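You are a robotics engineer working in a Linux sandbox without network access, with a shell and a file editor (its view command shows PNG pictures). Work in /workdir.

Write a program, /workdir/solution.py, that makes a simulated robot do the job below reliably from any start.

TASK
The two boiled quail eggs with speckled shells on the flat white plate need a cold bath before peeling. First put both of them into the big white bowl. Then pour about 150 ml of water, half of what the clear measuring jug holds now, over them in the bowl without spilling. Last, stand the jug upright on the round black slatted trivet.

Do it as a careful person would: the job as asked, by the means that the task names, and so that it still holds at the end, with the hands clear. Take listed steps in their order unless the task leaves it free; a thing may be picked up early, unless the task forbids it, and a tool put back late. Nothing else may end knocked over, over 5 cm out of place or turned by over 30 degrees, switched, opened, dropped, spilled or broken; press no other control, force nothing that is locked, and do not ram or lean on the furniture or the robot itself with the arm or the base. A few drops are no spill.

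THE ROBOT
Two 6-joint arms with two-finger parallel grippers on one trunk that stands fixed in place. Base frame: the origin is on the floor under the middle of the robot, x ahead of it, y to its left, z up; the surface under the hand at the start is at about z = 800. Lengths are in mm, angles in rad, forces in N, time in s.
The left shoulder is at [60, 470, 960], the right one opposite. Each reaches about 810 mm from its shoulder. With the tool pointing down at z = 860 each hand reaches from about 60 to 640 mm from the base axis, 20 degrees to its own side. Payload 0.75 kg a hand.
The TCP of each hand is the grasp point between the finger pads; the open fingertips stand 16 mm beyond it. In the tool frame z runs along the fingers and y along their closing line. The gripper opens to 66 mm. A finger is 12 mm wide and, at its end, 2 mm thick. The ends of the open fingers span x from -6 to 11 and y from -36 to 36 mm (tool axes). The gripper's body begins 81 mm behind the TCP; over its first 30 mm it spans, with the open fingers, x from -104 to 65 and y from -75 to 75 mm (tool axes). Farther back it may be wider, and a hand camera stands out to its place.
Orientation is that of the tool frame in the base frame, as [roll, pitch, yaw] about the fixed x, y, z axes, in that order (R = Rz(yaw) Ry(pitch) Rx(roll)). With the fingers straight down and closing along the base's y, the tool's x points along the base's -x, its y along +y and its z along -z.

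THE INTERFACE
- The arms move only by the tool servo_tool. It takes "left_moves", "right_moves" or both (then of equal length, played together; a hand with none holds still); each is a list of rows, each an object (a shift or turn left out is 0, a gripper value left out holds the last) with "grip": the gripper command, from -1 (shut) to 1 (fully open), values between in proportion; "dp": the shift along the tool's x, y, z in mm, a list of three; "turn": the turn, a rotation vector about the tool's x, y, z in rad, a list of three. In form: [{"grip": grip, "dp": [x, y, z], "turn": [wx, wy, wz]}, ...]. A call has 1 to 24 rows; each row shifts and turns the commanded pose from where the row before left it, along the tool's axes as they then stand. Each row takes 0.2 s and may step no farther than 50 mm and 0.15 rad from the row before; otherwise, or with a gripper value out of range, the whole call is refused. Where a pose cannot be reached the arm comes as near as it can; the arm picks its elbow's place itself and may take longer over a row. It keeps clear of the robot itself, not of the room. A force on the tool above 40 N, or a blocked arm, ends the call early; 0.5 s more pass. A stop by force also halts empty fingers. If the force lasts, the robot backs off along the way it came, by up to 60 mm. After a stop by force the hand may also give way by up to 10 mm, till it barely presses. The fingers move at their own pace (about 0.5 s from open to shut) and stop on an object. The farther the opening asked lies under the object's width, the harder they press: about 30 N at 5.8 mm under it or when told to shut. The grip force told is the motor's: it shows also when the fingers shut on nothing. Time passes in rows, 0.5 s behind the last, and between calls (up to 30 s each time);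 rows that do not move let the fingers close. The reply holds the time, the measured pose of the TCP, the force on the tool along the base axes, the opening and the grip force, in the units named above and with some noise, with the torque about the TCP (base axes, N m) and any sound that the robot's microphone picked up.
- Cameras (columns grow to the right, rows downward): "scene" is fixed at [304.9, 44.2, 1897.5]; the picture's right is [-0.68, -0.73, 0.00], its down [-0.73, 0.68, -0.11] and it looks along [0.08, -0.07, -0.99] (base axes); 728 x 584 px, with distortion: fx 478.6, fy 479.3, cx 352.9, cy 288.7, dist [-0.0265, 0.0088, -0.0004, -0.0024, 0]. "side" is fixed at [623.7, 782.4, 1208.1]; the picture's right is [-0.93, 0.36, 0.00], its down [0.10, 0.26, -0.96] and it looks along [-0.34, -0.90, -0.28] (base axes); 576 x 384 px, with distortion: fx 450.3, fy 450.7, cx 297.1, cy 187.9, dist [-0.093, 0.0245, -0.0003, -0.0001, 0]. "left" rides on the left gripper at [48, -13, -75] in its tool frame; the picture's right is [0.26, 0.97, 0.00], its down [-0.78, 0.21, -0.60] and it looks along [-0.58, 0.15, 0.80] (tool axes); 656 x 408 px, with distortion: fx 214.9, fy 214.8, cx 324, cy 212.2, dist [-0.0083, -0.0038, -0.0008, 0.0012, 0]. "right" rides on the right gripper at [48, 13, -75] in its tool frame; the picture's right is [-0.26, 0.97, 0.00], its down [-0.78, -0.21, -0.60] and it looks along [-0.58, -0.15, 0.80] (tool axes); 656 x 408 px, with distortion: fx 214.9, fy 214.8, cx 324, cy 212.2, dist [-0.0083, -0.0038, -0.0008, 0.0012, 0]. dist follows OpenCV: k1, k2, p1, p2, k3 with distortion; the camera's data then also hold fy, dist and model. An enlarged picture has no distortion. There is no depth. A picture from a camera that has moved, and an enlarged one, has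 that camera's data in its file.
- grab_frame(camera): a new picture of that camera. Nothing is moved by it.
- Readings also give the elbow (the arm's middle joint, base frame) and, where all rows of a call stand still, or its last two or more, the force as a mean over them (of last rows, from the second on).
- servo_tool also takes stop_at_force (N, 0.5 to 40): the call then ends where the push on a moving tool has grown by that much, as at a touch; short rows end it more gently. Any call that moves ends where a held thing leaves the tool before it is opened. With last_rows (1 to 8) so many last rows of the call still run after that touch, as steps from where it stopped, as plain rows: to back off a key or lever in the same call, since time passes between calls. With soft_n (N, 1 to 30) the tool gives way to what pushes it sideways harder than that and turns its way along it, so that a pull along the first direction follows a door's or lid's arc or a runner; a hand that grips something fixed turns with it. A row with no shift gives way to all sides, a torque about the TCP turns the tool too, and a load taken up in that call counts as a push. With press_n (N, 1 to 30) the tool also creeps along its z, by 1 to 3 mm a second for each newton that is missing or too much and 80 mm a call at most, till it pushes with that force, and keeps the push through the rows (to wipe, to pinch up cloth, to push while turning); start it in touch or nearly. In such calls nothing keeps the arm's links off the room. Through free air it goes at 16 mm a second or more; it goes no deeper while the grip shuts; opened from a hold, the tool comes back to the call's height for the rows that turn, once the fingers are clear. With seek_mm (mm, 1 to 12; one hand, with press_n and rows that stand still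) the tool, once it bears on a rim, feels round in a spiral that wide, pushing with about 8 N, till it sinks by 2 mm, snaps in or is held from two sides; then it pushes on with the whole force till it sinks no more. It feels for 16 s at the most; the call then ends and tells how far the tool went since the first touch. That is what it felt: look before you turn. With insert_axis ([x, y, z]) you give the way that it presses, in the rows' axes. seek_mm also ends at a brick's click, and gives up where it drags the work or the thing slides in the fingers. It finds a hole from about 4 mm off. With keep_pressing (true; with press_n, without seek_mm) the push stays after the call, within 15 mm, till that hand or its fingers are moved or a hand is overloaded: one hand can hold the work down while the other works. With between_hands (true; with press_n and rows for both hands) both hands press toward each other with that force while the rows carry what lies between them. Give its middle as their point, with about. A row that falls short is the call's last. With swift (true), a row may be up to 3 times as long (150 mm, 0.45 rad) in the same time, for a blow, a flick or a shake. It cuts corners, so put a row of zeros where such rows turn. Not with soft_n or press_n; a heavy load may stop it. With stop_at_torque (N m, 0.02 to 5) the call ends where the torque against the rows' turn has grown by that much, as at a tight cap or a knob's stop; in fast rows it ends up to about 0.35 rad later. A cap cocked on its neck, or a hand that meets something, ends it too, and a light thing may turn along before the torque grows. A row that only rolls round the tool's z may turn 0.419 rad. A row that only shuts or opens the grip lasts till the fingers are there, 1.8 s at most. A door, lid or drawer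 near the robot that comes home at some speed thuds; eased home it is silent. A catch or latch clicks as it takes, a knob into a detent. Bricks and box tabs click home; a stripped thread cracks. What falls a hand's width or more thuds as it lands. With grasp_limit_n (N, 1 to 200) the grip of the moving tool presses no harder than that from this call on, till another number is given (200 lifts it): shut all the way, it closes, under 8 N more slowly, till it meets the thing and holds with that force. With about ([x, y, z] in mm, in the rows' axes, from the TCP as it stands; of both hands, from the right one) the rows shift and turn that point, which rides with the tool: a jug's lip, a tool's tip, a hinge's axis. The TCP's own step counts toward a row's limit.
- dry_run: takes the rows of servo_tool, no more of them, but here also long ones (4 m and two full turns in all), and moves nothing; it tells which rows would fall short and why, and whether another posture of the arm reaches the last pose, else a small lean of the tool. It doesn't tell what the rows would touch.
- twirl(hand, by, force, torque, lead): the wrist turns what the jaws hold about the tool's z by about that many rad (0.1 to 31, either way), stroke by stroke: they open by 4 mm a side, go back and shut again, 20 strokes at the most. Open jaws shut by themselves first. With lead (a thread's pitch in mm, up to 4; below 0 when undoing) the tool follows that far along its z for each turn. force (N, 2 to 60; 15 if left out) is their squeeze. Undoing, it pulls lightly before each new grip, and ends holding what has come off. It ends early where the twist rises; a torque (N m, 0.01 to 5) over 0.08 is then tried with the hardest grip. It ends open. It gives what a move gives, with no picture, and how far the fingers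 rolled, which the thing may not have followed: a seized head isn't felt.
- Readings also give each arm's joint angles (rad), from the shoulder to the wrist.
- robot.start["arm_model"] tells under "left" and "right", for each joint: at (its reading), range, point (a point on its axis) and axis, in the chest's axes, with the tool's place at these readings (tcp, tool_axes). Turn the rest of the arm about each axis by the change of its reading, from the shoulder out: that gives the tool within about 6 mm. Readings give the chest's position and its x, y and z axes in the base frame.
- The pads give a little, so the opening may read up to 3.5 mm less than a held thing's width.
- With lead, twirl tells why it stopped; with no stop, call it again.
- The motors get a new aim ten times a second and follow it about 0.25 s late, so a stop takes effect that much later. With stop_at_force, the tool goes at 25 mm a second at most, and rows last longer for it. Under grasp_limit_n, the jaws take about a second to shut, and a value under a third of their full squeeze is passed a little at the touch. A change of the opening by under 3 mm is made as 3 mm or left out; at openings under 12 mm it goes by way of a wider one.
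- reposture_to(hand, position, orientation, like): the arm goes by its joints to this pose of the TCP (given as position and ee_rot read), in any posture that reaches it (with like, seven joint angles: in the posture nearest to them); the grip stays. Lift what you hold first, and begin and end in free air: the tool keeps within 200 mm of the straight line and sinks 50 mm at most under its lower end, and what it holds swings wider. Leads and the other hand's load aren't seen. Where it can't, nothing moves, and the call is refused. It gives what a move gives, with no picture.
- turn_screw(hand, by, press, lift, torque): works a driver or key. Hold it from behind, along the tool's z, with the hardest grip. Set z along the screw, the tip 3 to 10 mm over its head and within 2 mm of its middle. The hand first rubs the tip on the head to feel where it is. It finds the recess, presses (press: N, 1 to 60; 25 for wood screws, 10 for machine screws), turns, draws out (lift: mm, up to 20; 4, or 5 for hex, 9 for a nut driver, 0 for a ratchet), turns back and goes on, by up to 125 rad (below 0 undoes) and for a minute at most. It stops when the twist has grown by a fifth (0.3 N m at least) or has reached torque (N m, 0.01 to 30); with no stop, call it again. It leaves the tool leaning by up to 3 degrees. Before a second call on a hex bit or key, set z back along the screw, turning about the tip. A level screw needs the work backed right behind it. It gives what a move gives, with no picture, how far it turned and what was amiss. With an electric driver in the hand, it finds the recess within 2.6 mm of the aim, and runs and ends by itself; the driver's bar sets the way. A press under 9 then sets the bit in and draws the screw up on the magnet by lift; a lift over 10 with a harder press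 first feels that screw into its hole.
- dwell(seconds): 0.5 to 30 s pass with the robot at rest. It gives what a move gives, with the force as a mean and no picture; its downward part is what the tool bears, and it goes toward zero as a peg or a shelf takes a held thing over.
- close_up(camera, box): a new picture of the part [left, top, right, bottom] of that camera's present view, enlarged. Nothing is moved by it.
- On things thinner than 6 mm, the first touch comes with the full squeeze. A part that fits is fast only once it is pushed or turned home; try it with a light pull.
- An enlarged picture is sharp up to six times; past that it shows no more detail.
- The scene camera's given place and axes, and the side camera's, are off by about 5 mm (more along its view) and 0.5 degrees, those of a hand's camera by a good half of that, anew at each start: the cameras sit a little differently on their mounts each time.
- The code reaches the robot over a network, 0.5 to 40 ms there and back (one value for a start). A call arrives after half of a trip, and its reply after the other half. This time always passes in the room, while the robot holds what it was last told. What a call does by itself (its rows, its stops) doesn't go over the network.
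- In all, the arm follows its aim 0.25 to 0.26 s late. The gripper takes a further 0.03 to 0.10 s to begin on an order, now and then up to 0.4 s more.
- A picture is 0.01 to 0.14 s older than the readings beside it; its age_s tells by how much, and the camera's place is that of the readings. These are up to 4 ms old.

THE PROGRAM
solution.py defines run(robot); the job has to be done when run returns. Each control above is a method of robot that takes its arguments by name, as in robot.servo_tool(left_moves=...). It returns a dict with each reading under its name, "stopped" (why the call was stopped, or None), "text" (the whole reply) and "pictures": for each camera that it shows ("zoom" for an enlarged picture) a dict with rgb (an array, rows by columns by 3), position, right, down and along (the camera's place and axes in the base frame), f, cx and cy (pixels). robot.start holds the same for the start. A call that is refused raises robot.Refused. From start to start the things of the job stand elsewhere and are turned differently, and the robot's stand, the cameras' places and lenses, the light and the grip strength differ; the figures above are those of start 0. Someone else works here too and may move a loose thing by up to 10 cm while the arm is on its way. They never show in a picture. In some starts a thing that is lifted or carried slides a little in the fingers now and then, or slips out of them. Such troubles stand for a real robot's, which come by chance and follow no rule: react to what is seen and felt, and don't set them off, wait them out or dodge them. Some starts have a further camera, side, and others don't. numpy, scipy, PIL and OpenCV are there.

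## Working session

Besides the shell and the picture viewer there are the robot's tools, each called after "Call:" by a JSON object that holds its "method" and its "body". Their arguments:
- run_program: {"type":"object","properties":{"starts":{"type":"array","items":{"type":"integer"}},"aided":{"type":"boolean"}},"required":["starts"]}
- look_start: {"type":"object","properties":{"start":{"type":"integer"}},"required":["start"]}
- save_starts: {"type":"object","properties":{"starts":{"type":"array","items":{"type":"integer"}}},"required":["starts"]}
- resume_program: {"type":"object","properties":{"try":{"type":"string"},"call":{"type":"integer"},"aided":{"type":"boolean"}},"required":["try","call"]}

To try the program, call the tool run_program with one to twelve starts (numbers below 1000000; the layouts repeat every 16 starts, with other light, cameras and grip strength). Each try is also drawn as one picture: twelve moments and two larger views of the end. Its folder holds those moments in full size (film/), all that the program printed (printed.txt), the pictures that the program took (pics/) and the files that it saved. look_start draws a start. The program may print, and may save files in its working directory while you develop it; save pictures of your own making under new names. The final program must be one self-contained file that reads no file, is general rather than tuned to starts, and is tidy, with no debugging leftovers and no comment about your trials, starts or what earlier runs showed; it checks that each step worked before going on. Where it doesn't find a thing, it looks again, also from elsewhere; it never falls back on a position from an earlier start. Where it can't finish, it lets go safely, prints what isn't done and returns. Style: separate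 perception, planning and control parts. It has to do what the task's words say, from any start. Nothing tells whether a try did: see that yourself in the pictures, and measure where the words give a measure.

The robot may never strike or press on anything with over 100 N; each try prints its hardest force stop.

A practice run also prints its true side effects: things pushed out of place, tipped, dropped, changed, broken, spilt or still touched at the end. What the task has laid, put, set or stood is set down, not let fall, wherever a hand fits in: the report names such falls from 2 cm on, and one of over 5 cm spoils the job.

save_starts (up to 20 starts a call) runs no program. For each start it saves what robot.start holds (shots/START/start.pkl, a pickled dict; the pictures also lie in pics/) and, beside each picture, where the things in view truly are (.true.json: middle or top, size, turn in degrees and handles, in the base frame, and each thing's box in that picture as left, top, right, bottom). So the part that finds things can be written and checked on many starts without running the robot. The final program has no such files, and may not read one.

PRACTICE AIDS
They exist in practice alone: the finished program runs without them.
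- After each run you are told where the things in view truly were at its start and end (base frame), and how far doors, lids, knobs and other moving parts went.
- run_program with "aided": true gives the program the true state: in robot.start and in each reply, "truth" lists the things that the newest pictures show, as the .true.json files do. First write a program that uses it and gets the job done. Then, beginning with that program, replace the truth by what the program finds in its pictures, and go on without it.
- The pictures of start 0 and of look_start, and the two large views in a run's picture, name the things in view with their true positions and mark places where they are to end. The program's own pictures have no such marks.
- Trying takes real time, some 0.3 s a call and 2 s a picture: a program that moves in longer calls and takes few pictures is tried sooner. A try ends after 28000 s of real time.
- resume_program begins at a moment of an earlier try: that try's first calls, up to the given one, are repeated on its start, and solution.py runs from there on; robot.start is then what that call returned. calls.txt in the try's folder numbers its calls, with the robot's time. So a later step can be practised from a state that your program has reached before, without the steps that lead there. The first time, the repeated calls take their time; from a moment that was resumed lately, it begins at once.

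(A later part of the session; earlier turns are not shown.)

```bash
cd /workdir/dev && cat src/00_head.py src/10_geometry.py src/20_perception.py
```

```text
"""Put two quail eggs into a bowl, pour half of a jug of water over them, stand the jug on a trivet.

Parts: geometry, perception, planning, control. Lengths are in mm, angles in rad, volumes in ml.
Poses are 4 x 4 matrices in the base frame.
"""
import itertools
from collections import Counter
from contextlib import contextmanager, suppress
from dataclasses import dataclass, field, replace
from functools import cache

import cv2
import numpy as np
from scipy.ndimage import correlate1d, map_coordinates
from scipy.optimize import least_squares
from scipy.spatial.transform import Rotation

# Sizes of the things. The jug's frame has its origin under the jug's axis and x toward the spout.
COUNTER = 800.0
PLATE_RADIUS, PLATE_RIM, PLATE_FLOOR = 99.3, 818.5, 805.5
BOWL_RADIUS, BOWL_RIM, BOWL_FLOOR = 124.0, 898.5, 807.5
CUP_RADIUS, CUP_RIM = 47.5, 874.0
TRIVET_RADIUS, TRIVET_TOP, SLAT_PITCH = 90.0, 818.0, 21.0
EGG_COUNT, EGG_LENGTH, EGG_WIDTH = 2, 34.0, 27.0
JUG_RADIUS, JUG_BASE_RADIUS, JUG_HEIGHT, SPOUT_LENGTH = 58.65, 49.0, 144.0, 11.55
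HANDLE_RADIUS, HANDLE_THICKNESS, HANDLE_WIDTH, HANDLE_END = 94.6, 9.0, 27.0, 30.0
HANDLE_TOP, HANDLE_TOP_WIDTH, PINCH_HEIGHT = 132.0, 22.0, 88.0
LIP = np.array([JUG_RADIUS + SPOUT_LENGTH, 0.0, JUG_HEIGHT])

# Outlines seen from above, as (distance from the axis, height).
PLATE_PROFILE = [(0, PLATE_FLOOR), (62, PLATE_FLOOR), (76, 812), (97, 820), (100, 820), (101, COUNTER)]
BOWL_PROFILE = [(0, BOWL_FLOOR), (52, BOWL_FLOOR), (73, 825), (100, 857), (121, 900), (125, 900), (126, COUNTER)]

# The sink unit and the stove as blocks: (middle, from midway between the dishes; half width; top).
FITTINGS = [((293, -835, 0), 300, 862), ((516, 428, 0), 356, 915)]

# Water: the jug's inside, and what the bowl holds with two eggs in it, as (radius of the calm water's edge, volume).
# Rippled water has no meniscus, so its edge looks narrower.
JUG_FLOOR, JUG_FLOOR_RADIUS, JUG_TAPER = 4.0, 47.35, 0.065
BOWL_CONTENT, MENISCUS = [(54, 25), (60, 62), (64.2, 91), (70, 136), (75.4, 184), (86, 300)], 5.0
PORTION = 150.0
JUG_WEIGHT = {'full': 4.5, 'half': 3.0}  # N

# The robot.
SHOULDERS = {'left': np.array([60.0, 470.0, 960.0]), 'right': np.array([60.0, -470.0, 960.0])}
OTHER_HAND = {'left': 'right', 'right': 'left'}
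UPPER_ARM, FOREARM, HAND_LENGTH, ELBOW_BEND = 305.9, 300.0, 199.8, 0.1968
FULL_REACH, EASY_REACH = 599.0, 582.0  # from the shoulder to the wrist
ARM_WEIGHTS = (8.4, 8.3, 3.8)  # N, lumped at the elbow, the wrist and the TCP
SHOULDER_STRENGTH = 10.1  # N m, the load that a shoulder lifts with ease
STAND_FRONT, STAND_TOP = 205.0, 840.0
FULL_OPENING = 66.0
UP = np.array([0.0, 0.0, 1.0])


# ---------------------------------------------------------------------------------------------
# Geometry
# ---------------------------------------------------------------------------------------------

def rot(axis, angle):
    """Rotation matrix (or one for each angle) about 'x', 'y' or 'z'."""
    return Rotation.from_rotvec(np.multiply.outer(angle, np.eye(3)['xyz'.index(axis)])).as_matrix()


def rotation(vector):
    return Rotation.from_rotvec(vector).as_matrix()


def rotation_vector(matrix):
    return Rotation.from_matrix(matrix).as_rotvec()


def pose(position=(0, 0, 0), axes=np.eye(3)):
    result = np.eye(4)
    result[:3, :3], result[:3, 3] = axes, position
    return result


def shifted(frame, shift):
    return pose(shift) @ frame


def plus(frame, change):
    """The pose changed by a shift and a turn about its own origin, both along the base axes."""
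    return pose(frame[:3, 3] + change[:3], rotation(change[3:]) @ frame[:3, :3])


def difference(frame, other):
    return np.r_[frame[:3, 3] - other[:3, 3], rotation_vector(frame[:3, :3] @ other[:3, :3].T)]


def turned_about(point, axes):
    """The motion that turns by `axes` and leaves `point` in its place."""
    return pose(point - axes @ point, axes)


def transform(frame, points):
    return points @ np.swapaxes(frame[..., :3, :3], -1, -2) + frame[..., None, :3, 3]


def pointing_down(heading, pitch=0.0):
    """Tool axes with the fingers swung by `pitch` from straight down toward `heading`."""
    return rot('z', heading) @ rot('y', -pitch) @ np.diag([-1.0, 1.0, -1.0])


def wrist_of(poses):
    return poses[..., :3, 3] - HAND_LENGTH * poses[..., :3, 2]


def wrap(angle):
    return (angle + np.pi) % (2 * np.pi) - np.pi


def bearing(vector):
    return np.arctan2(vector[..., 1], vector[..., 0])


def direction(angle):
    return np.stack([np.cos(angle), np.sin(angle), np.zeros_like(angle, dtype=float)], -1)


def span(a, b):
    """Distance as seen from above."""
    return np.linalg.norm(np.asarray(a)[..., :2] - np.asarray(b)[..., :2], axis=-1)


def at_height(point, z):
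    return np.array([point[0], point[1], z], float)


def nearer_to(point, other, distance):
    """The point, drawn level toward the other until it is no farther from it than `distance`."""
    return point + at_height(other - point, 0) * max(0.0, 1 - distance / (span(point, other) + 1e-9))


def angles(count):
    return np.linspace(-np.pi, np.pi, count, endpoint=False)


def circle(centre, radius, count=120):
    return centre + radius * direction(angles(count))


def line(start, goal, step=25.0, turn=0.1):
    """Poses on the straight way from `start` (left out) to `goal`."""
    shift, swing = goal[:3, 3] - start[:3, 3], rotation_vector(start[:3, :3].T @ goal[:3, :3])
    count = max(1, int(np.ceil(max(np.linalg.norm(shift) / step, np.linalg.norm(swing) / turn))))
    return [pose(start[:3, 3] + t * shift, start[:3, :3] @ rotation(t * swing))
            for t in np.arange(1, count + 1) / count]


def eased(way, step, turn):
    """Poses along a way, at most `step` and `turn` apart, that gather speed and lose it again gently."""
    changes = np.array([difference(b, a) for a, b in zip(way, way[1:])])
    sizes = np.maximum(np.linalg.norm(changes[:, :3], axis=1) / step, np.linalg.norm(changes[:, 3:], axis=1) / turn)
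    marks = np.r_[0, np.cumsum(sizes + 1e-6)]
    rows = np.arange(int(marks[-1]) + 4)
    progress = np.cumsum(np.minimum(4, np.minimum(rows, rows[::-1]) + 1))
    places = np.interp(progress / progress[-1] * marks[-1], marks, np.arange(len(way)))
    stretches = np.minimum(places.astype(int), len(way) - 2)
    return [plus(way[i], (place - i) * changes[i]) for place, i in zip(places, stretches)]


@dataclass
class Egg:
    centre: np.ndarray
    yaw: float


@dataclass
class World:
    """The middle of each thing's rim or top, the jug's pose, and the poses at which a hand has failed to take hold."""
    bowl: np.ndarray = None
    plate: np.ndarray = None
    trivet: np.ndarray = None
    jug: np.ndarray = None
    cups: list = field(default_factory=list)
    eggs: list = field(default_factory=list)
    failures: list = field(default_factory=list)

    def doubt(self, hand, frame):
        """How often that hand has failed to take hold at about that pose."""
        offs = [difference(frame, failed) for failed_hand, failed in self.failures if failed_hand == hand]
        return sum(np.linalg.norm(off[:3]) < 25 and np.linalg.norm(off[3:]) < 0.4 for off in offs)

    def is_laid_out(self):
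        return all(thing is not None for thing in (self.bowl, self.plate, self.trivet, self.jug))

    @property
    def middle(self):
        return (self.bowl + self.plate) / 2

    def in_bowl(self, egg):
        return span(egg.centre, self.bowl) < BOWL_RADIUS - 45

    def is_free(self, point, room):
        """Whether a place on the counter has that much room to its front edge and to all things but the jug."""
        things = [(self.bowl, BOWL_RADIUS), (self.plate, PLATE_RADIUS), (self.trivet, TRIVET_RADIUS)]
        things += [(cup, CUP_RADIUS) for cup in self.cups]
        front = self.middle[0] - BOWL_RADIUS + 3
        return point[0] > front + room and all(span(point, axis) > radius + room for axis, radius in things)

    def dish_near(self, point):
        """The middle and the radius of the rim of the nearer dish, or None."""
        dishes = [dish for dish in ((self.plate, PLATE_RADIUS), (self.bowl, BOWL_RADIUS)) if dish[0] is not None]
        return min(dishes, key=lambda dish: span(dish[0], point), default=None)


def water_radius(level):
    return JUG_FLOOR_RADIUS + JUG_TAPER * (level - JUG_FLOOR)


def jug_content(level):
    return np.pi * water_radius((JUG_FLOOR + level) / 2) ** 2 * (level - JUG_FLOOR) / 1000


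def level_for(content):
    levels = np.linspace(JUG_FLOOR, JUG_HEIGHT)
    return np.interp(content, jug_content(levels), levels)


# ---------------------------------------------------------------------------------------------
# Perception
# ---------------------------------------------------------------------------------------------

WORK_MIDDLE, WORK_HALF = np.array([520.0, 0.0, 0.0]), (330, 680)


class View:
    """A picture and its camera. What is hidden or outside the picture reads as NaN."""

    def __init__(self, picture):
        self.rgb = np.array(picture['rgb'], np.float32)
        self.eye = np.array(picture['position'], float)
        u, _, vt = np.linalg.svd(np.array([picture[k] for k in ('right', 'down', 'along')], float).T)
        self.axes = u @ vt
        self.focal = np.array([picture['f'], picture.get('fy', picture['f'])], float)
        self.middle = np.array([picture['cx'], picture['cy']], float)
        self.dist = picture.get('dist', np.zeros(5))
        self.size = np.array(self.rgb.shape[1::-1])

    @property
    def tone(self):
        return np.log(self.rgb.mean(2) + 10)

    @property
    def yellow(self):
        return np.log(self.rgb[..., :2].mean(2) + 20) - np.log(self.rgb[..., 2] + 20)

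    @property
    def cyan(self):
        return np.log(self.rgb[..., 1:].mean(2) + 20) - np.log(self.rgb[..., 0] + 20)

    def project(self, points):
        local = (points - self.eye) @ self.axes
        flat = local[..., :2] / np.maximum(local[..., 2:], 1.0)
        x, y = flat[..., 0], flat[..., 1]
        k1, k2, p1, p2, k3 = self.dist
        r2 = np.minimum(x * x + y * y, 4.0)
        gain = 1 + r2 * (k1 + r2 * (k2 + r2 * k3))
        bent = np.stack([x * gain + 2 * p1 * x * y + p2 * (r2 + 2 * x * x),
                         y * gain + 2 * p2 * x * y + p1 * (r2 + 2 * y * y)], -1)
        return bent * self.focal + self.middle

    @property
    def frame(self):
        return pose(self.eye, self.axes)

    def place(self, frame):
        self.eye, self.axes = frame[:3, 3], frame[:3, :3]

    def pixels_per_mm(self, point):
        return self.focal[0] / ((point - self.eye) @ self.axes[:, 2])

    def box_around(self, points):
        """The part of the picture that holds the points, in the picture's own proportions."""
        pixels = self.project(points)
        low, high = pixels.min(0), pixels.max(0)
        half = min(((high - low) / self.size).max(), 1.0) * self.size / 2
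        middle = np.clip((low + high) / 2, half, self.size - half)
        return [int(v) for v in (*(middle - half), *(middle + half))]

    def hide(self, points):
        """Blanks out the convex body that has these corners."""
        hull = cv2.convexHull(np.clip(self.project(points), -1e4, 1e4).astype(np.int32))
        mask = cv2.fillConvexPoly(np.zeros(self.rgb.shape[:2], np.uint8), hull, 1)
        grow = 2 * int(self.focal[0] / 45) + 1
        self.rgb[cv2.dilate(mask, np.ones((grow, grow), np.uint8)) > 0] = np.nan


def sample(image, pixels):
    return map_coordinates(image, [pixels[..., 1], pixels[..., 0]], order=1, cval=np.nan)


def blur(image, sigma):
    return cv2.GaussianBlur(image, (0, 0), max(sigma, 0.3))


class Chart:
    """A level plane as it looks from straight above, on a grid in mm."""

    def __init__(self, view, image, centre, half, step):
        xs, ys = (np.arange(-h, h + step / 2, step) for h in np.broadcast_to(half, 2))
        self.step = step
        self.points = centre + np.stack([*np.meshgrid(xs, ys, indexing='ij'), np.zeros((len(xs), len(ys)))], -1)
        self.image = sample(blur(image, 0.4 * step * view.pixels_per_mm(centre)), view.project(self.points))

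    def rings(self, radii, rate, count=60):
        """For each cell the mean, over all directions, of `rate` of the values found at those distances."""
        pad = int(max(radii) / self.step) + 2
        wide = np.pad(self.image, pad, constant_values=np.nan)
        rows, columns = self.image.shape
        total = np.zeros_like(self.image)
        for way in direction(angles(count))[:, :2]:
            cells = pad + np.rint(np.outer(radii, way) / self.step).astype(int)
            total += np.nan_to_num(rate(*(wide[i:i + rows, j:j + columns] for i, j in cells)))
        return total / count

    def peaks(self, score, apart, count):
        """The best places as (score, point), no two of them nearer than `apart`."""
        score, found = np.nan_to_num(score, nan=-np.inf), []
        for _ in range(count):
            cell = np.unravel_index(score.argmax(), score.shape)
            found.append((score[cell], self.points[cell]))
            score = np.where(span(self.points, self.points[cell]) < apart, -np.inf, score)
        return found


def brighter_inside(limit):
    return lambda inner, outer: np.clip((inner - outer) / limit, -0.5, 1)


def bright_line(limit):
    return lambda inner, middle, outer: np.clip((middle - np.maximum(inner, outer)) / limit, -0.3, 1)


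def normals_of(pixels):
    """Unit normals of a curve in a picture; outward for one that runs anticlockwise as seen from above."""
    along = np.gradient(pixels, axis=0)
    return np.stack([-along[:, 1], along[:, 0]], -1) / (np.linalg.norm(along, axis=-1, keepdims=True) + 1e-9)


def balanced(kernel):
    """The kernel with its positive and its negative part each scaled to a sum of one."""
    return kernel / np.where(kernel > 0, kernel[kernel > 0].sum(), -kernel[kernel < 0].sum())


TAPS = np.linspace(-3, 3, 19)
BELL = np.exp(-TAPS ** 2 / 2)
EDGE_KERNELS = {'drop': balanced(-TAPS * BELL), 'line': balanced((1 - TAPS ** 2) * BELL)}


def trace(image, pixels, reach, width, kind):
    """Looks across a curve for a 'drop' in brightness or a bright 'line'.

    Gives the best place by each point, the curve's normal there and the contrast (NaN where hidden).
    """
    normals = normals_of(pixels)
    step = width / 3
    offsets = np.arange(-int(reach / step) - 9, int(reach / step) + 10) * step
    profile = sample(image, pixels[:, None] + offsets[:, None] * normals[:, None])
    response = correlate1d(profile, EDGE_KERNELS[kind], axis=1)[:, 9:-9]
    best = np.nan_to_num(response, nan=-np.inf).argmax(1)
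    contrast = np.where(np.isnan(response[:, response.shape[1] // 2]), np.nan, response[np.arange(len(best)), best])
    return pixels + offsets[9 + best, None] * normals, normals, contrast


@dataclass
class Fit:
    """A fitted shape: its parameters and, curve by curve, how many points it has, has in view and has on an edge."""
    values: np.ndarray
    points: np.ndarray
    seen: np.ndarray
< truncated lines 374-454 >
...RONT + TRIVET_RADIUS] = 0
    return [point for value, point in chart.peaks(score, TRIVET_RADIUS, 3) if value > 0.012]


def fit_trivet(view, guess, reach=40):
    """The middle of the trivet's top from a close picture, by a ring with slats in it; or None."""
    def stands_out(ring, gap):
        return np.clip((ring - gap) / 0.3, -0.3, 1)

    chart = Chart(view, view.tone, guess, TRIVET_RADIUS + reach, 1.0)
    score = sum(chart.rings(TRIVET_RADIUS + np.array([-5, beside]), stands_out, 90) for beside in (-12, 2))
    value, point = chart.peaks(score, 1, 1)[0]
    if value < 0.7:
        return None
    inside = Chart(view, view.tone, point, 76, 2.0)
    stripes = max(abs(wave[span(inside.points, point) < 76].mean()) for wave in slat_waves(inside))
    return point if stripes > 0.018 else None


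def jug_top_curves(jug):
    """The rim and the two sides of the handle's upper arm."""
    turn, arm = angles(150), np.linspace(-66, -88, 14)
    radius = JUG_RADIUS + SPOUT_LENGTH * np.exp(-(turn / 0.314) ** 2)
    sides = [np.outer(arm[::side], (1, 0, 0)) + (0, side * HANDLE_TOP_WIDTH / 2, HANDLE_TOP) for side in (1, -1)]
    return [transform(jug, curve) for curve in (radius[:, None] * direction(turn) + JUG_HEIGHT * UP, *sides)]


JUG_TOP_KINDS = ('line', 'drop', 'drop')


def jug_guesses(view, foot=COUNTER):
    """Places with a thin bright ring above a pale disc of water, as the middle of the jug's rim."""
    rim = Chart(view, view.tone, at_height(WORK_MIDDLE, foot + JUG_HEIGHT), WORK_HALF, 2.0)
    water = Chart(view, view.tone, at_height(WORK_MIDDLE, foot + 35), WORK_HALF, 2.0)
    disc = cv2.dilate(water.rings([46, 55], brighter_inside(0.15), 40), np.ones((7, 7), np.uint8))
    score = rim.rings(JUG_RADIUS + np.array([-4, 0, 4]), bright_line(0.08)) + 0.5 * disc
    return [point for _, point in rim.peaks(score, 50, 5)]


def find_rim(view, guess, reach):
    """How clearly a close picture shows the jug's rim near the guess, and where its middle is."""
    chart = Chart(view, view.tone, guess, JUG_RADIUS + reach + 5, 0.8)
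    return chart.peaks(chart.rings(JUG_RADIUS + np.array([-2.4, 0, 2.4]), bright_line(0.08), 90), 1, 1)[0]


def find_water(view, guess, level, reach):
    """How clearly a close picture shows the pale disc of a jug's water near the guess, and where its middle is."""
    chart = Chart(view, view.tone, guess, water_radius(level) + reach + 5, 1.0)
    return chart.peaks(chart.rings(water_radius(level) + np.array([-3, 3]), brighter_inside(0.25)), 1, 1)[0]


def fit_jug(view, guess):
    """The pose of an upright jug from a close picture, given roughly the middle of its rim; or None."""
    foot = find_rim(view, guess, 20)[1] - JUG_HEIGHT * UP
    tone, scale = view.tone, view.pixels_per_mm(guess)

    def evidence(yaw):
        curves = zip(jug_top_curves(pose(foot, rot('z', yaw))), JUG_TOP_KINDS, (0.8, 2.0, 2.0))
        return sum(np.nansum(np.clip(trace(tone, view.project(curve), near * scale, 0.7 * scale, kind)[2], 0, 0.08))
                   for curve, kind, near in curves)

    fit = fit_curves(view, lambda v: jug_top_curves(pose(foot + v[:3], rot('z', v[3]))), JUG_TOP_KINDS,
                     (0, 0, 0, max(angles(120), key=evidence)), (5, 5, 15, 0.2), (2.5, 1.5, 1.5), 0.7, 0.03)
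    if fit.in_view() < 0.6 or fit.matched(0) < 0.55:
        return None
    rim = level_with(view, foot + fit.values[:3] + JUG_HEIGHT * UP, guess[2])
    return pose(rim - JUG_HEIGHT * UP, rot('z', fit.values[3]))


def loose_egg_guesses(view, near):
    """Small bright spots on the dark counter around a place."""
    chart = Chart(view, view.tone, at_height(near, COUNTER + EGG_WIDTH / 2), 380, 2.5)
    score = chart.rings([6, 24], brighter_inside(0.6), 16)
    return [point for value, point in chart.peaks(score, 30, 6) if value > 0.5]


def find_eggs(view, middle, radius):
    """The eggs within `radius` of `middle`, at its height: blobs yellower than a dish or brighter than the counter."""
    chart = Chart(view, view.yellow, middle, radius + 25, 0.7)
    tone = Chart(view, view.tone, middle, radius + 25, 0.7).image
    inside = (span(chart.points, middle) < radius + 12) & np.isfinite(tone)
    if inside.sum() < 2000:
        return []
    ground, brightest = np.percentile(tone[inside], (40, 97))
    if middle[2] > COUNTER + EGG_WIDTH / 2 + 2:
        white = np.percentile(tone[inside], 75)
        tint = blur(chart.image - np.median(chart.image[inside & (tone > white - 0.3)]), 1.0)
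        lit = inside & (tone > white - 1.1)
        mask = lit & (tint > max(0.05, 0.5 * np.nanpercentile(tint[lit], 100 - 100 * 500 / lit.sum())))
    else:
        mask = inside & (tone > ground + max(0.25, 0.4 * (brightest - ground)))
    mask = cv2.morphologyEx(mask.astype(np.uint8), cv2.MORPH_OPEN, np.ones((5, 5), np.uint8))
    eggs = []
    for contour in cv2.findContours(mask, cv2.RETR_EXTERNAL, cv2.CHAIN_APPROX_NONE)[0]:
        body = cv2.fillConvexPoly(np.zeros_like(mask), cv2.convexHull(contour), 1) > 0
        eggs += eggs_in_blob(view, chart.points[body], chart.step)
    return eggs


def eggs_in_blob(view, points, step):
    """No egg, one egg or two that touch, from the cells of a blob."""
    centre = points.mean(0)
    sight = (centre - view.eye) / np.linalg.norm(centre - view.eye)
    share = len(points) * step ** 2 * abs(sight[2]) / (np.pi / 4 * EGG_LENGTH * EGG_WIDTH)
    slant = direction(bearing(sight))
    upright = (points - centre) - np.outer((points - centre) @ slant, slant) * (1 - abs(sight[2]))
    spreads, axes = np.linalg.eigh(np.cov(upright[:, :2].T) + 1e-3 * np.eye(2))
    if 1.5 < share < 2.8 and spreads[1] > 2 * spreads[0]:
        half = upright[:, :2] @ axes[:, 1] > 0
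        return eggs_in_blob(view, points[half], step) + eggs_in_blob(view, points[~half], step)
    return [Egg(centre, bearing(axes[:, 1]))] if 0.45 < share < 1.5 and spreads[1] < 4 * spreads[0] else []


def crest(places, values, reach):
    """The middle of the highest peak of the values, from the part that stands above half its height."""
    peak = values.argmax()
    near = slice(max(peak - reach, 0), peak + reach + 1)
    return np.average(places[near], weights=np.maximum(values[near] - values[peak] / 2, 0))


def water_in_jug(view, jug):
    """How much water a close picture from above shows in a standing jug, by its far shore; None if that is unclear."""
    fit = fit_curves(view, lambda v: jug_top_curves(shifted(jug, v)), JUG_TOP_KINDS,
                     (0, 0, 0), (8, 8, 20), (2.5, 1.5, 1.5), 0.7, 0.03)
    foot, levels = jug[:3, 3] + fit.values, np.arange(20, 90, 0.25)
    ways, tone = direction(bearing(foot - view.eye) + np.linspace(-1, 1, 40)), blur(view.tone, 1.0)
    shores = foot + water_radius(levels)[:, None, None] * ways + levels[:, None, None] * UP
    wet, dry = (sample(tone, view.project(shores + beyond * ways)) for beyond in (0.0, 1.4))
    drop = np.median(np.nan_to_num(wet - dry), axis=1)
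    return float(jug_content(crest(levels, drop, 40))) if drop.max() > 0.08 else None


def water_in_bowl(view, bowl):
    """How much water a close picture shows in the bowl, by its bluish disc; None if the bowl is not in that place."""
    fit = fit_curves(view, lambda v: [circle(bowl + v, BOWL_RADIUS)], ['drop'],
                     (0, 0, 0), (8, 8, 15), (8, 5, 3, 3), 1.2, 0.2)
    middle = bowl + fit.values
    if fit.matched() < 0.3 or span(level_with(view, middle, BOWL_RIM), bowl) > 6:
        return None
    radii = np.arange(46, 96, 0.25)
    depth = BOWL_RIM - np.interp(radii, *np.transpose(BOWL_PROFILE))
    pixels = view.project(middle + radii[:, None] * direction(angles(180))[:, None] - depth[:, None] * UP)
    tone, cyan = sample(view.tone, pixels), sample(blur(view.cyan, 1.0), pixels)
    cyan = cyan[tone[:, radii > 60].min(1) > np.nanpercentile(tone, 90) - 0.9]
    if len(cyan) < 40:
        return None
    tint = np.median(cyan - cyan[:, -20:].mean(1, keepdims=True), axis=0)
    drop = tint[:-10] - tint[10:]
    if drop.max() < 0.018:
        return 0.0
    edge = crest(radii[5:-5], drop, 12)
    band, pool = np.interp([edge - 1.7, edge - 11], radii, tint)
    rippled = edge > 62.5 and band < 1.35 * pool
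    return float(np.interp(edge + MENISCUS * rippled, *np.transpose(BOWL_CONTENT)))


HAND_SPREAD = np.array([15, 15, 12, 0.06, 0.06, 0.04])
WRIST_SPREAD = np.array([1.5, 1.5, 1.5, 0.008, 0.008, 0.008])
SEAT_SPREAD = np.array([2.5, 2, 3, 0.006, 0.006, 0.006])


def hand_error(values, pivot):
    """The motion from where a hand is thought to be to where it is: a shift and a turn about a point."""
    return shifted(turned_about(pivot, rotation(values[3:6])), values[:3])


def likely_shifts(view, curves, kinds, reach, count=4):
    """The shifts of the camera, up to `reach`, that best lay the curves on edges of the picture."""
    scale, tone, step = view.pixels_per_mm(curves[0].mean(0)), view.tone, reach / 9
    down, right = np.gradient(blur(tone, 0.7 * step * scale) * scale * step / 0.06)
    ridge = np.nan_to_num(np.clip((blur(tone, 0.7 * scale) - blur(tone, 2 * scale)) / 0.04, 0, 1))
    ridge = blur(cv2.dilate(ridge, np.ones((3, 3))), scale)
    shifts = step * np.array(list(itertools.product(range(-9, 10), range(-9, 10), range(-6, 7))))
    score = -0.004 * (shifts / step ** 2 * shifts).sum(1)
    for curve, kind in zip(curves, kinds):
        pixels, normals = view.project(curve[::2] - shifts[:, None]), normals_of(view.project(curve))[::2]
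        drop = -sample(right, pixels) * normals[:, 0] - sample(down, pixels) * normals[:, 1]
        score += np.nansum(sample(ridge, pixels) if kind == 'line' else np.clip(drop, -0.3, 1), axis=1)
    best = []
    for _ in range(count):
        best.append(shifts[score.argmax()])
        score[np.linalg.norm(shifts - best[-1], axis=1) < 3 * step] = -np.inf
    return best


def sight_dish(view, tcp, centre, radius):
    """The hand's error from its own picture of a white dish whose rim is known; or None."""
    rim = circle(centre, radius, 180)
    fits = [fit_curves(view, lambda v: [transform(np.linalg.inv(hand_error(v, tcp)), rim)], ['drop'],
                       (*shift, 0, 0, 0), HAND_SPREAD, (14, 8, 4, 3), 1.0, 0.25)
            for shift in likely_shifts(view, [rim], ['drop'], 45, 3)]
    fits = [fit for fit in fits if np.linalg.norm(fit.values[:3]) < 38 and np.linalg.norm(fit.values[3:]) < 0.14]
    fit = max(fits, key=lambda fit: fit.hits.sum(), default=None)
    return hand_error(fit.values, tcp) if fit and fit.in_view() > 0.3 and fit.matched() > 0.45 else None


def cone_outline(eye, low, high, count):
    """The left side, the right side and the near foot of an upright cone, given by (radius, height) at its ends."""
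    radius, height = np.linspace(low, high, count).T[..., None]
    at_eye = low[0] + (high[0] - low[0]) * (eye[2] - low[1]) / (high[1] - low[1])
    half = np.arccos(np.clip(at_eye / np.hypot(*eye[:2]), -1, 1))
    left, right = (radius * direction(bearing(eye) + side * half) + height * UP for side in (-1, 1))
    return left[::-1], right, low[0] * direction(bearing(eye) + np.linspace(-half, half, 2 * count)) + low[1] * UP


def jug_curves(jug, eye, level):
    """The edges that an upright jug shows to an eye nearby: those of its top, of the handle's bar and of the water."""
    eye = transform(np.linalg.inv(jug), eye)[0]
    bar, section = np.array([-HANDLE_RADIUS, 0, 0]), np.array([HANDLE_THICKNESS / 2, HANDLE_WIDTH / 2, 1])
    outline = cone_outline((eye - bar) / section, (1, HANDLE_END + 8), (1, 110), 24)
    sides = [bar + section * side for side in outline[:2]]
    arc = np.linspace(-1, 1, 7)[:, None]
    end = bar + 4 * np.sin(arc) * direction(bearing(eye - bar) + np.pi / 2) + (HANDLE_END + 4 - 4 * np.cos(arc)) * UP
    handle = [curve - np.outer(curve[:, 2] - PINCH_HEIGHT, (0.05, 0, 0)) for curve in (*sides, end)]
    wall = cone_outline(eye, (JUG_FLOOR_RADIUS, JUG_FLOOR), (water_radius(level), level), 14)
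    shores = [water_radius(level) * direction(bearing(eye) + turn) + level * UP
              for turn in (np.linspace(1.2, -1.2, 28), np.pi + np.linspace(-1.4, 1.4, 24))]
    return jug_top_curves(jug) + [transform(jug, curve) for curve in (*handle, *wall, *shores)]


JUG_KINDS, HANDLE_CURVES = JUG_TOP_KINDS + 8 * ('drop',), slice(1, 6)


def sight_jug(view, tool, jug, level, afresh):
    """The hand's error from its own picture of the jug, with water at about that level; or None.

    Unless it is asked to search afresh, it takes the error to be a small swing about the wrist.
    From over the jug only its top is of use.
    """
    count = len(JUG_TOP_KINDS if span(view.eye, jug[:3, 3]) < 105 else JUG_KINDS)
    if afresh:
        pivot, spread = tool[:3, 3], HAND_SPREAD / 2
        shifts = likely_shifts(view, jug_curves(jug, view.eye, level)[:count], JUG_KINDS, 27)
        starts = [(*shift, 0, 0, 0, level) for shift in shifts]
    else:
        pivot, spread = wrist_of(tool), WRIST_SPREAD
        swings = itertools.product((0, -0.025, 0.025, -0.05, 0.05), (0, -0.025, 0.025))
        starts = [(0, 0, 0, *tool[:3, :2] @ swing, level) for swing in swings]

    def curves(values):
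        return jug_curves(np.linalg.inv(hand_error(values, pivot)) @ jug, view.eye, values[6])[:count]

    fit = max((fit_curves(view, curves, JUG_KINDS, start, (*spread, 3), (6, 4, 3, 2, 2), 0.8, 0.04) for start in starts),
              key=lambda fit: fit.hits.sum() + fit.hits[HANDLE_CURVES].sum())
    if fit.in_view() < 0.25 or fit.matched() < 0.42 or (count > 3 and fit.matched(HANDLE_CURVES) < 0.28):
        return None
    return hand_error(fit.values, pivot)


def finger_outline(opening):
    """The edges that the fingertips show to the hand's camera, in the tool frame."""
    edges = [np.linspace((14.0, 13.6, -12), (8.8, 3.2, 13), 20), np.linspace((6, 0.3, 16.4), (-2, 0.2, 15.7), 6),
             np.linspace((-2.6, 0.5, 13), (-16.2, 4.2, -25), 20)]
    return [((edge + (0, opening / 2, 0)) * (1, side, 1))[::-side] for side in (-1, 1) for edge in edges]


def sight_fingers(view, opening):
    """The error of a camera's place in the tool frame, from its picture of the open fingers; or None."""
    edges, kinds = finger_outline(opening), 6 * ['drop']
    fit = max((fit_curves(view, lambda v: [transform(np.linalg.inv(hand_error(v, view.eye)), edge) for edge in edges],
                          kinds, (*shift, 0, 0, 0), SEAT_SPREAD, (2.5, 1.5, 1.2), 0.5, 0.12)
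               for shift in likely_shifts(view, edges, kinds, 9)), key=lambda fit: fit.hits.sum())
    return hand_error(fit.values, view.eye) if fit.matched() > 0.9 else None


def finger_points(opening, side):
    """Points on one finger's edges in the tool frame."""
    sections = ((16, 6, 0, 2), (0, 11, 1, 10), (-20, 19, 3, 20), (-40, 27, 5, 27), (-60, 24, 6, 28), (-80, 20, 6, 28))
    return np.array([(2 + x, side * (opening / 2 + y), z)
                     for z, width, inner, outer in sections for x in (-width, width) for y in (inner, outer)], float)
```

```bash
cd /workdir/dev && cat src/40_control.py | head -420
```

```text
# ---------------------------------------------------------------------------------------------
# Control
# ---------------------------------------------------------------------------------------------

class Trouble(Exception):
    """A step did not go as planned; the robot has to look again before it goes on, at most `tries` times."""

    def __init__(self, reason, tries=5):
        super().__init__(reason)
        self.tries = tries


class Camera:
    """Takes pictures and finds the things of the job in them."""

    def __init__(self, robot, name, put_right=lambda view: view):
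        self.robot, self.name, self.put_right = robot, name, put_right
        self.view = View(robot.start['pictures'][name])

    def grab(self):
        return View(self.robot.grab_frame(camera=self.name)['pictures'][self.name])

    def look(self):
        self.view = self.put_right(self.grab())
        return self.view

    def zoom(self, centre, radius):
        box = self.view.box_around(circle(centre, radius, 16))
        return self.put_right(View(self.robot.close_up(camera=self.name, box=box)['pictures']['zoom']))

    def trivet(self, last_seen):
        guesses = itertools.chain([] if last_seen is None else [last_seen], trivet_guesses(self.view))
        found = (fit_trivet(self.zoom(guess, 125), guess) for guess in guesses)
        return next((trivet for trivet in found if trivet is not None), None)

    def jug(self, trivet):
        for guess in jug_guesses(self.view):
            if trivet is not None and span(guess, trivet) < TRIVET_RADIUS:
                guess = level_with(self.view, guess, TRIVET_TOP + JUG_HEIGHT)
            jug = fit_jug(self.zoom(guess, 115), guess)
            if jug is not None:
                return jug
        return None

    def eggs(self, world):
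        """The eggs in the bowl, on the plate and, if some are still missing, on the counter nearby."""
        eggs = []
        for dish, floor, radius in ((world.bowl, BOWL_FLOOR, 70), (world.plate, PLATE_FLOOR, 88)):
            if dish is not None:
                middle = at_height(dish, floor + EGG_WIDTH / 2)
                eggs += find_eggs(self.zoom(middle, 110), middle, radius)
        if len(eggs) < EGG_COUNT and world.plate is not None:
            for guess in loose_egg_guesses(self.view, world.plate):
                if gap_to(guess[None], obstacles(world))[0] > -25:
                    eggs += find_eggs(self.zoom(guess, 80), guess, 25)[:1]
        return eggs[:EGG_COUNT]

    def fill_in(self, world, before, with_eggs):
        """Adds to the world what it still lacks and a new picture shows; tells whether it is complete."""
        view = self.look()
        if world.bowl is None:
            world.bowl = find_white_disc(view, BOWL_RADIUS, BOWL_RIM)
        if world.plate is None:
            world.plate = find_white_disc(view, PLATE_RADIUS, PLATE_RIM)
        if world.trivet is None:
            world.trivet = self.trivet(before.trivet)
        if world.jug is None:
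            world.jug = self.jug(world.trivet)
        if not world.cups:
            world.cups = [cup for cup in find_cups(view) if world.jug is None or span(cup, world.jug[:3, 3]) > 80]
        if with_eggs and len(world.eggs) < EGG_COUNT:
            world.eggs += [egg for egg in self.eggs(world)
                           if all(span(egg.centre, known.centre) > 22 for known in world.eggs)]
        return world.is_laid_out() and (not with_eggs or len(world.eggs) >= EGG_COUNT)


class Arm:
    """One arm.

    Goals are true poses; `error` (from the hand's camera) and `lag` (from the readings) turn them into commands.
    `seat` is the camera's pose in the tool frame.
    While the fingers are shut, `taken_at` is the pose at which they took hold; `grasp` is how they hold the jug.
    """

    def __init__(self, robot, hand):
        self.robot, self.hand = robot, hand
        self.camera = Camera(robot, hand, self.put_right)
        self.note(robot.start)
        self.command = self.reading
        self.seat, self.seat_is_checked = np.linalg.inv(self.reading) @ self.camera.view.frame, False
        self.error, self.lag = np.zeros(6), np.zeros(6)
        self.taken_at, self.grasp, self.stalls = None, None, 0

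    def note(self, reply):
        axes = Rotation.from_euler('xyz', reply[self.hand + '_ee_rot']).as_matrix()
        self.reading = pose(reply[self.hand + '_position'], axes)
        self.opening = reply[self.hand + '_grip_width']

    @property
    def pose(self):
        """Where the tool is believed to be."""
        return plus(self.reading, self.error)

    @property
    def tcp(self):
        return self.pose[:3, 3]

    @property
    def jug(self):
        """Where a jug that is held is believed to be."""
        return self.pose @ np.linalg.inv(self.grasp.in_jug(SAG))

    def put_right(self, view):
        """A picture of the hand's camera with the fingers blanked out, and from where the hand is believed to be."""
        view.place(self.pose @ self.seat)
        for side in (-1, 1):
            view.hide(transform(self.pose, finger_points(self.opening, side)[:-4]))
        return view

    def check_seat(self):
        """Corrects the camera's seat by where it sees the open fingers."""
        view = self.camera.grab()
        view.place(self.seat)
        motion = sight_fingers(view, self.opening)
        if motion is not None:
            self.seat, self.seat_is_checked = motion @ self.seat, True

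    def correct(self, motion):
        """Takes over an error that the hand's last picture has shown."""
        self.error = difference(motion @ self.pose, self.reading)
        self.camera.view.place(self.pose @ self.seat)

    def sight_dish(self, centre, radius):
        """Corrects the hand by a look at a dish; tells whether the dish was there."""
        motion = sight_dish(self.camera.look(), self.tcp, centre, radius)
        if motion is not None:
            self.correct(motion)
        return motion is not None

    def send(self, rows, **options):
        reply = self.robot.servo_tool(**{self.hand + '_moves': rows}, **options)
        self.note(reply)
        if reply['stopped'] or 'out of reach' in reply['text']:
            self.command, self.lag = self.reading, np.zeros(6)
            self.stalls += self.holds_handle()
            raise Trouble(f'the {self.hand} arm ' + ('was stopped' if reply['stopped'] else 'has fallen short'))

    def follow(self, goals, step=40.0, turn=0.13):
        """Moves through the poses, at most `step` and `turn` a row."""
        commands = [self.command]
        for goal in goals:
            commands += line(commands[-1], within_reach(self.hand, plus(plus(goal, -self.error), self.lag)), step, turn)
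        moves = [np.linalg.inv(a) @ b for a, b in zip(commands, commands[1:])]
        rows = [{'dp': move[:3, 3].tolist(), 'turn': rotation_vector(move[:3, :3]).tolist()} for move in moves]
        for first in range(0, len(rows), 24):
            self.send(rows[first:first + 24])
        self.command = commands[-1]

    def miss(self, goal):
        return difference(goal, self.pose)

    def take_up(self, goal, gain=0.8):
        """Adds to later commands what the soft joints have left the tool short of the goal."""
        limit = np.array([22, 22, 26, 0.09, 0.09, 0.09])
        self.lag = np.clip(self.lag + gain * self.miss(goal), -limit, limit)

    def reach(self, goal, step=15.0, stages=1, tries=1):
        """Goes straight to the goal in stages, making up for the lag after each, and tries again while it is off."""
        length = np.linalg.norm(goal[:3, 3] - self.tcp)
        for stage in line(self.pose, goal, length / stages + 1e-3, np.inf)[:-1] + tries * [goal]:
            self.follow([stage], step, 0.07)
            off = np.linalg.norm(self.miss(stage)[:3])
            self.take_up(stage)
            if self.taken_at is None and self.lag[2] < -18:
                raise Trouble(f'something is in the way of the {self.hand} hand')
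            if stage is goal and off < 2.5:
                break

    def rise(self, goal, step=20.0):
        """Goes up; the lag then lies the other way than on the way down."""
        self.lag = np.r_[max(self.lag[2], 8.0) * UP, 0, 0, 0]
        self.reach(goal, step)

    def rise_to(self, height):
        if self.tcp[2] < height - 18:
            self.rise(within_reach(self.hand, over(self.pose, height), EASY_REACH))

    def travel(self, goal, world):
        """Takes the hand through free air to a pose, from higher up if there is no way otherwise."""
        for height in (EGG_CARRY_HEIGHT, 1040, 1120):
            self.rise_to(height)
            way = joint_way(self.hand, self.command, goal, hand_points(self.hand, self.opening + 10), obstacles(world))
            if way is not None:
                self.error, self.lag = np.zeros(6), np.zeros(6)
                return self.follow(way, 25.0 if self.holds_egg() else 48.0, 0.145)
        raise Trouble(f'the {self.hand} arm has no free way')

    def open_to(self, opening):
        self.taken_at = None
        self.send([{'grip': 2 * opening / FULL_OPENING - 1}])

    def close(self, force):
        self.taken_at = self.pose
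        self.send([{'grip': -1.0}], grasp_limit_n=force)
        self.wait(0.5)

    def wait(self, seconds):
        self.note(self.robot.dwell(seconds=seconds))

    def holds_egg(self):
        return self.taken_at is not None and self.grasp is None and 18 < self.opening < 38

    def holds_handle(self):
        return self.taken_at is not None and self.grasp is not None and 5 < self.opening < 17


class Job:
    """Looks, takes the next step, and looks again, until all is done."""

    def __init__(self, robot):
        self.arms = {hand: Arm(robot, hand) for hand in SHOULDERS}
        self.overhead = Camera(robot, 'scene')
        self.world = World()
        self.content, self.poured, self.blind_tilt = 2 * PORTION, 0.0, DRY_TILT + 0.26
        self.troubles, self.is_stuck = Counter(), False

    @property
    def wanted(self):
        """Midway between the amount that the task names and half of what the jug was seen to hold."""
        return (PORTION + np.clip(self.content / 2, 0.85 * PORTION, 1.15 * PORTION)) / 2

    @property
    def level(self):
        return level_for(self.content - self.poured)

    def eggs_are_in(self):
        return self.poured > 0 or sum(map(self.world.in_bowl, self.world.eggs)) >= EGG_COUNT

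    def needs_water(self):
        return self.poured < self.wanted - 15

    def jug_is_on_trivet(self):
        world = self.world
        return world.jug is not None and world.trivet is not None and span(world.jug[:3, 3], world.trivet) < 32

    def undone(self):
        steps = {'the eggs are not both in the bowl': self.world.bowl is None or not self.eggs_are_in(),
                 'the water is not poured': self.needs_water(),
                 'the jug is not on the trivet': not self.jug_is_on_trivet()}
        return [step for step, is_open in steps.items() if is_open]

    def do(self):
        """Goes on until all is done, or until the same trouble keeps coming back."""
        for _ in range(16):
            try:
                self.put_back()
                self.survey()
                if not self.undone():
                    break
                if self.eggs_are_in():
                    self.move_jug()
                else:
                    self.move_egg()
            except Trouble as trouble:
                self.note(trouble)
            if self.is_stuck:
                break
        with suppress(Trouble):
            self.put_back()
            self.park()

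    def note(self, trouble):
        print(f'Looking again, because {trouble}.')
        self.troubles[str(trouble)] += 1
        self.is_stuck |= self.troubles[str(trouble)] >= trouble.tries

    @contextmanager
    def attempt(self, arm, frame):
        """Notes it if taking hold at a pose fails, so that the next plan prefers another."""
        try:
            yield
        except Trouble:
            self.world.failures.append((arm.hand, frame))
            raise

    def put_back(self):
        """Returns what a hand still holds to where it was taken."""
        for arm in self.arms.values():
            if arm.holds_egg():
                self.put_egg_back(arm)
            elif arm.holds_handle():
                self.put_jug_back(arm)

    # Looking

    def park(self):
        for arm in self.arms.values():
            if np.linalg.norm(arm.reading[:3, 3] - park_pose(arm.hand)[:3, 3]) > 30:
                arm.travel(park_pose(arm.hand), self.world)
                if not arm.seat_is_checked:
                    arm.check_seat()

    def vantage_points(self, world):
        """The overhead camera, twice, and then each hand's camera from above the counter."""
        yield from 2 * [self.overhead]
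        for arm in self.arms.values():
            arm.open_to(FULL_OPENING)
            for lookout in lookout_poses(arm.hand):
                arm.travel(lookout, world)
                if world.dish_near(arm.tcp):
                    arm.sight_dish(*world.dish_near(arm.tcp))
                yield arm.camera
            self.park()

    def survey(self):
        """Finds everything anew, with the hands out of the way."""
        self.park()
        world = World(failures=self.world.failures)
        for camera in self.vantage_points(world):
            if camera.fill_in(world, self.world, with_eggs=not self.poured):
                break
        self.world = world
        self.park()
        if not world.is_laid_out():
            raise Trouble('not everything could be found', tries=2)
        if self.poured:
            self.measure_water()
        elif self.eggs_are_in():
            self.measure_content()

    def measure_content(self):
        view = self.overhead.zoom(transform(self.world.jug, JUG_HEIGHT * UP)[0], 115)
        self.content = water_in_jug(view, self.world.jug) or self.content

    def measure_water(self):
        water = water_in_bowl(self.overhead.zoom(self.world.bowl, 135), self.world.bowl)
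        if water is None:
            raise Trouble('the bowl is not to be seen where it was')
        self.poured = water or self.poured

    def bowl_has_moved(self):
        """Sees from overhead whether the bowl stands elsewhere now, while a hand is busy, and notes where."""
        world = self.world
        bowl = find_white_disc(self.overhead.look(), BOWL_RADIUS, BOWL_RIM, near=world.bowl)
        if bowl is None or span(bowl, world.bowl) < 8:
            return False
        world.eggs = [Egg(egg.centre + world.in_bowl(egg) * (bowl - world.bowl), egg.yaw) for egg in world.eggs]
        world.bowl = bowl
        return True

    def trivet_has_moved(self):
        trivet = fit_trivet(self.overhead.zoom(self.world.trivet, 210), self.world.trivet, 120)
        if trivet is None or span(trivet, self.world.trivet) < 8:
            return False
        self.world.trivet = trivet
        return True

    def follow_up(self):
        return self.bowl_has_moved() | self.trivet_has_moved()

    # The eggs

    def move_egg(self):
        move = plan_egg(self.world)
        if move is None:
            raise Trouble('no egg that is left can be found and reached')
        arm = self.arms[move.hand]
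        with self.attempt(arm, egg_pose(move.egg.centre, move.heading, move.pitch)):
            self.pick_egg(arm, move.egg, move.heading, move.pitch)
        if move.relay is not None:
            return self.put_egg(arm, move.relay)
        for _ in range(3):
            places = egg_place_options(self.world, arm.hand)
            if not places:
                raise Trouble('the bowl is out of reach')
            try:
                return self.put_egg(arm, places[0][1])
            except Trouble as trouble:
                if not arm.holds_egg():
                    raise
                self.note(trouble)
                arm.travel(look_from(arm.hand, arm.taken_at, self.world.plate), self.world)
                self.bowl_has_moved()

    def find_dish(self, arm, low):
        """Brings the hand over the dish nearest to a pose and corrects it by the rim; tells whether that was seen."""
        centre, radius = self.world.dish_near(low[:3, 3])
        for height in (115, 200):
            arm.travel(look_from(arm.hand, low, centre, height), self.world)
            if arm.sight_dish(centre, radius):
                return True
        return False

    def egg_seen(self, view, egg, within):
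        eggs = [found for found in find_eggs(view, egg.centre, 45) if span(found.centre, egg.centre) < within]
        if not eggs:
            raise Trouble('the egg is no longer where it was')
        return min(eggs, key=lambda found: span(found.centre, egg.centre))

    def pick_egg(self, arm, egg, heading, pitch):
        arm.grasp = None
        arm.open_to(EGG_OPENING)
        if not self.find_dish(arm, egg_pose(egg.centre, heading, pitch)):
            raise Trouble('the dish is not under the hand')
        if span(egg.centre, self.world.dish_near(egg.centre)[0]) > 80:
            arm.reach(over(egg_pose(egg.centre, heading, pitch), EGG_CARRY_HEIGHT), 30)
            arm.camera.look()
        egg = self.egg_seen(arm.camera.view, egg, 22)
        try:
            arm.reach(shifted(egg_pose(egg.centre, heading, pitch), 42 * UP), stages=2)
            low = egg_pose(self.egg_seen(arm.camera.look(), egg, 15).centre, heading, pitch)
            arm.reach(shifted(low, 24 * UP), 8, tries=2)
            arm.reach(low, 6, stages=2, tries=2)
            arm.close(EGG_SQUEEZE)
        finally:
            arm.rise_to(EGG_CARRY_HEIGHT)
        if not arm.holds_egg():
            raise Trouble('the egg is not in the fingers')

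    def put_egg(self, arm, low):
```

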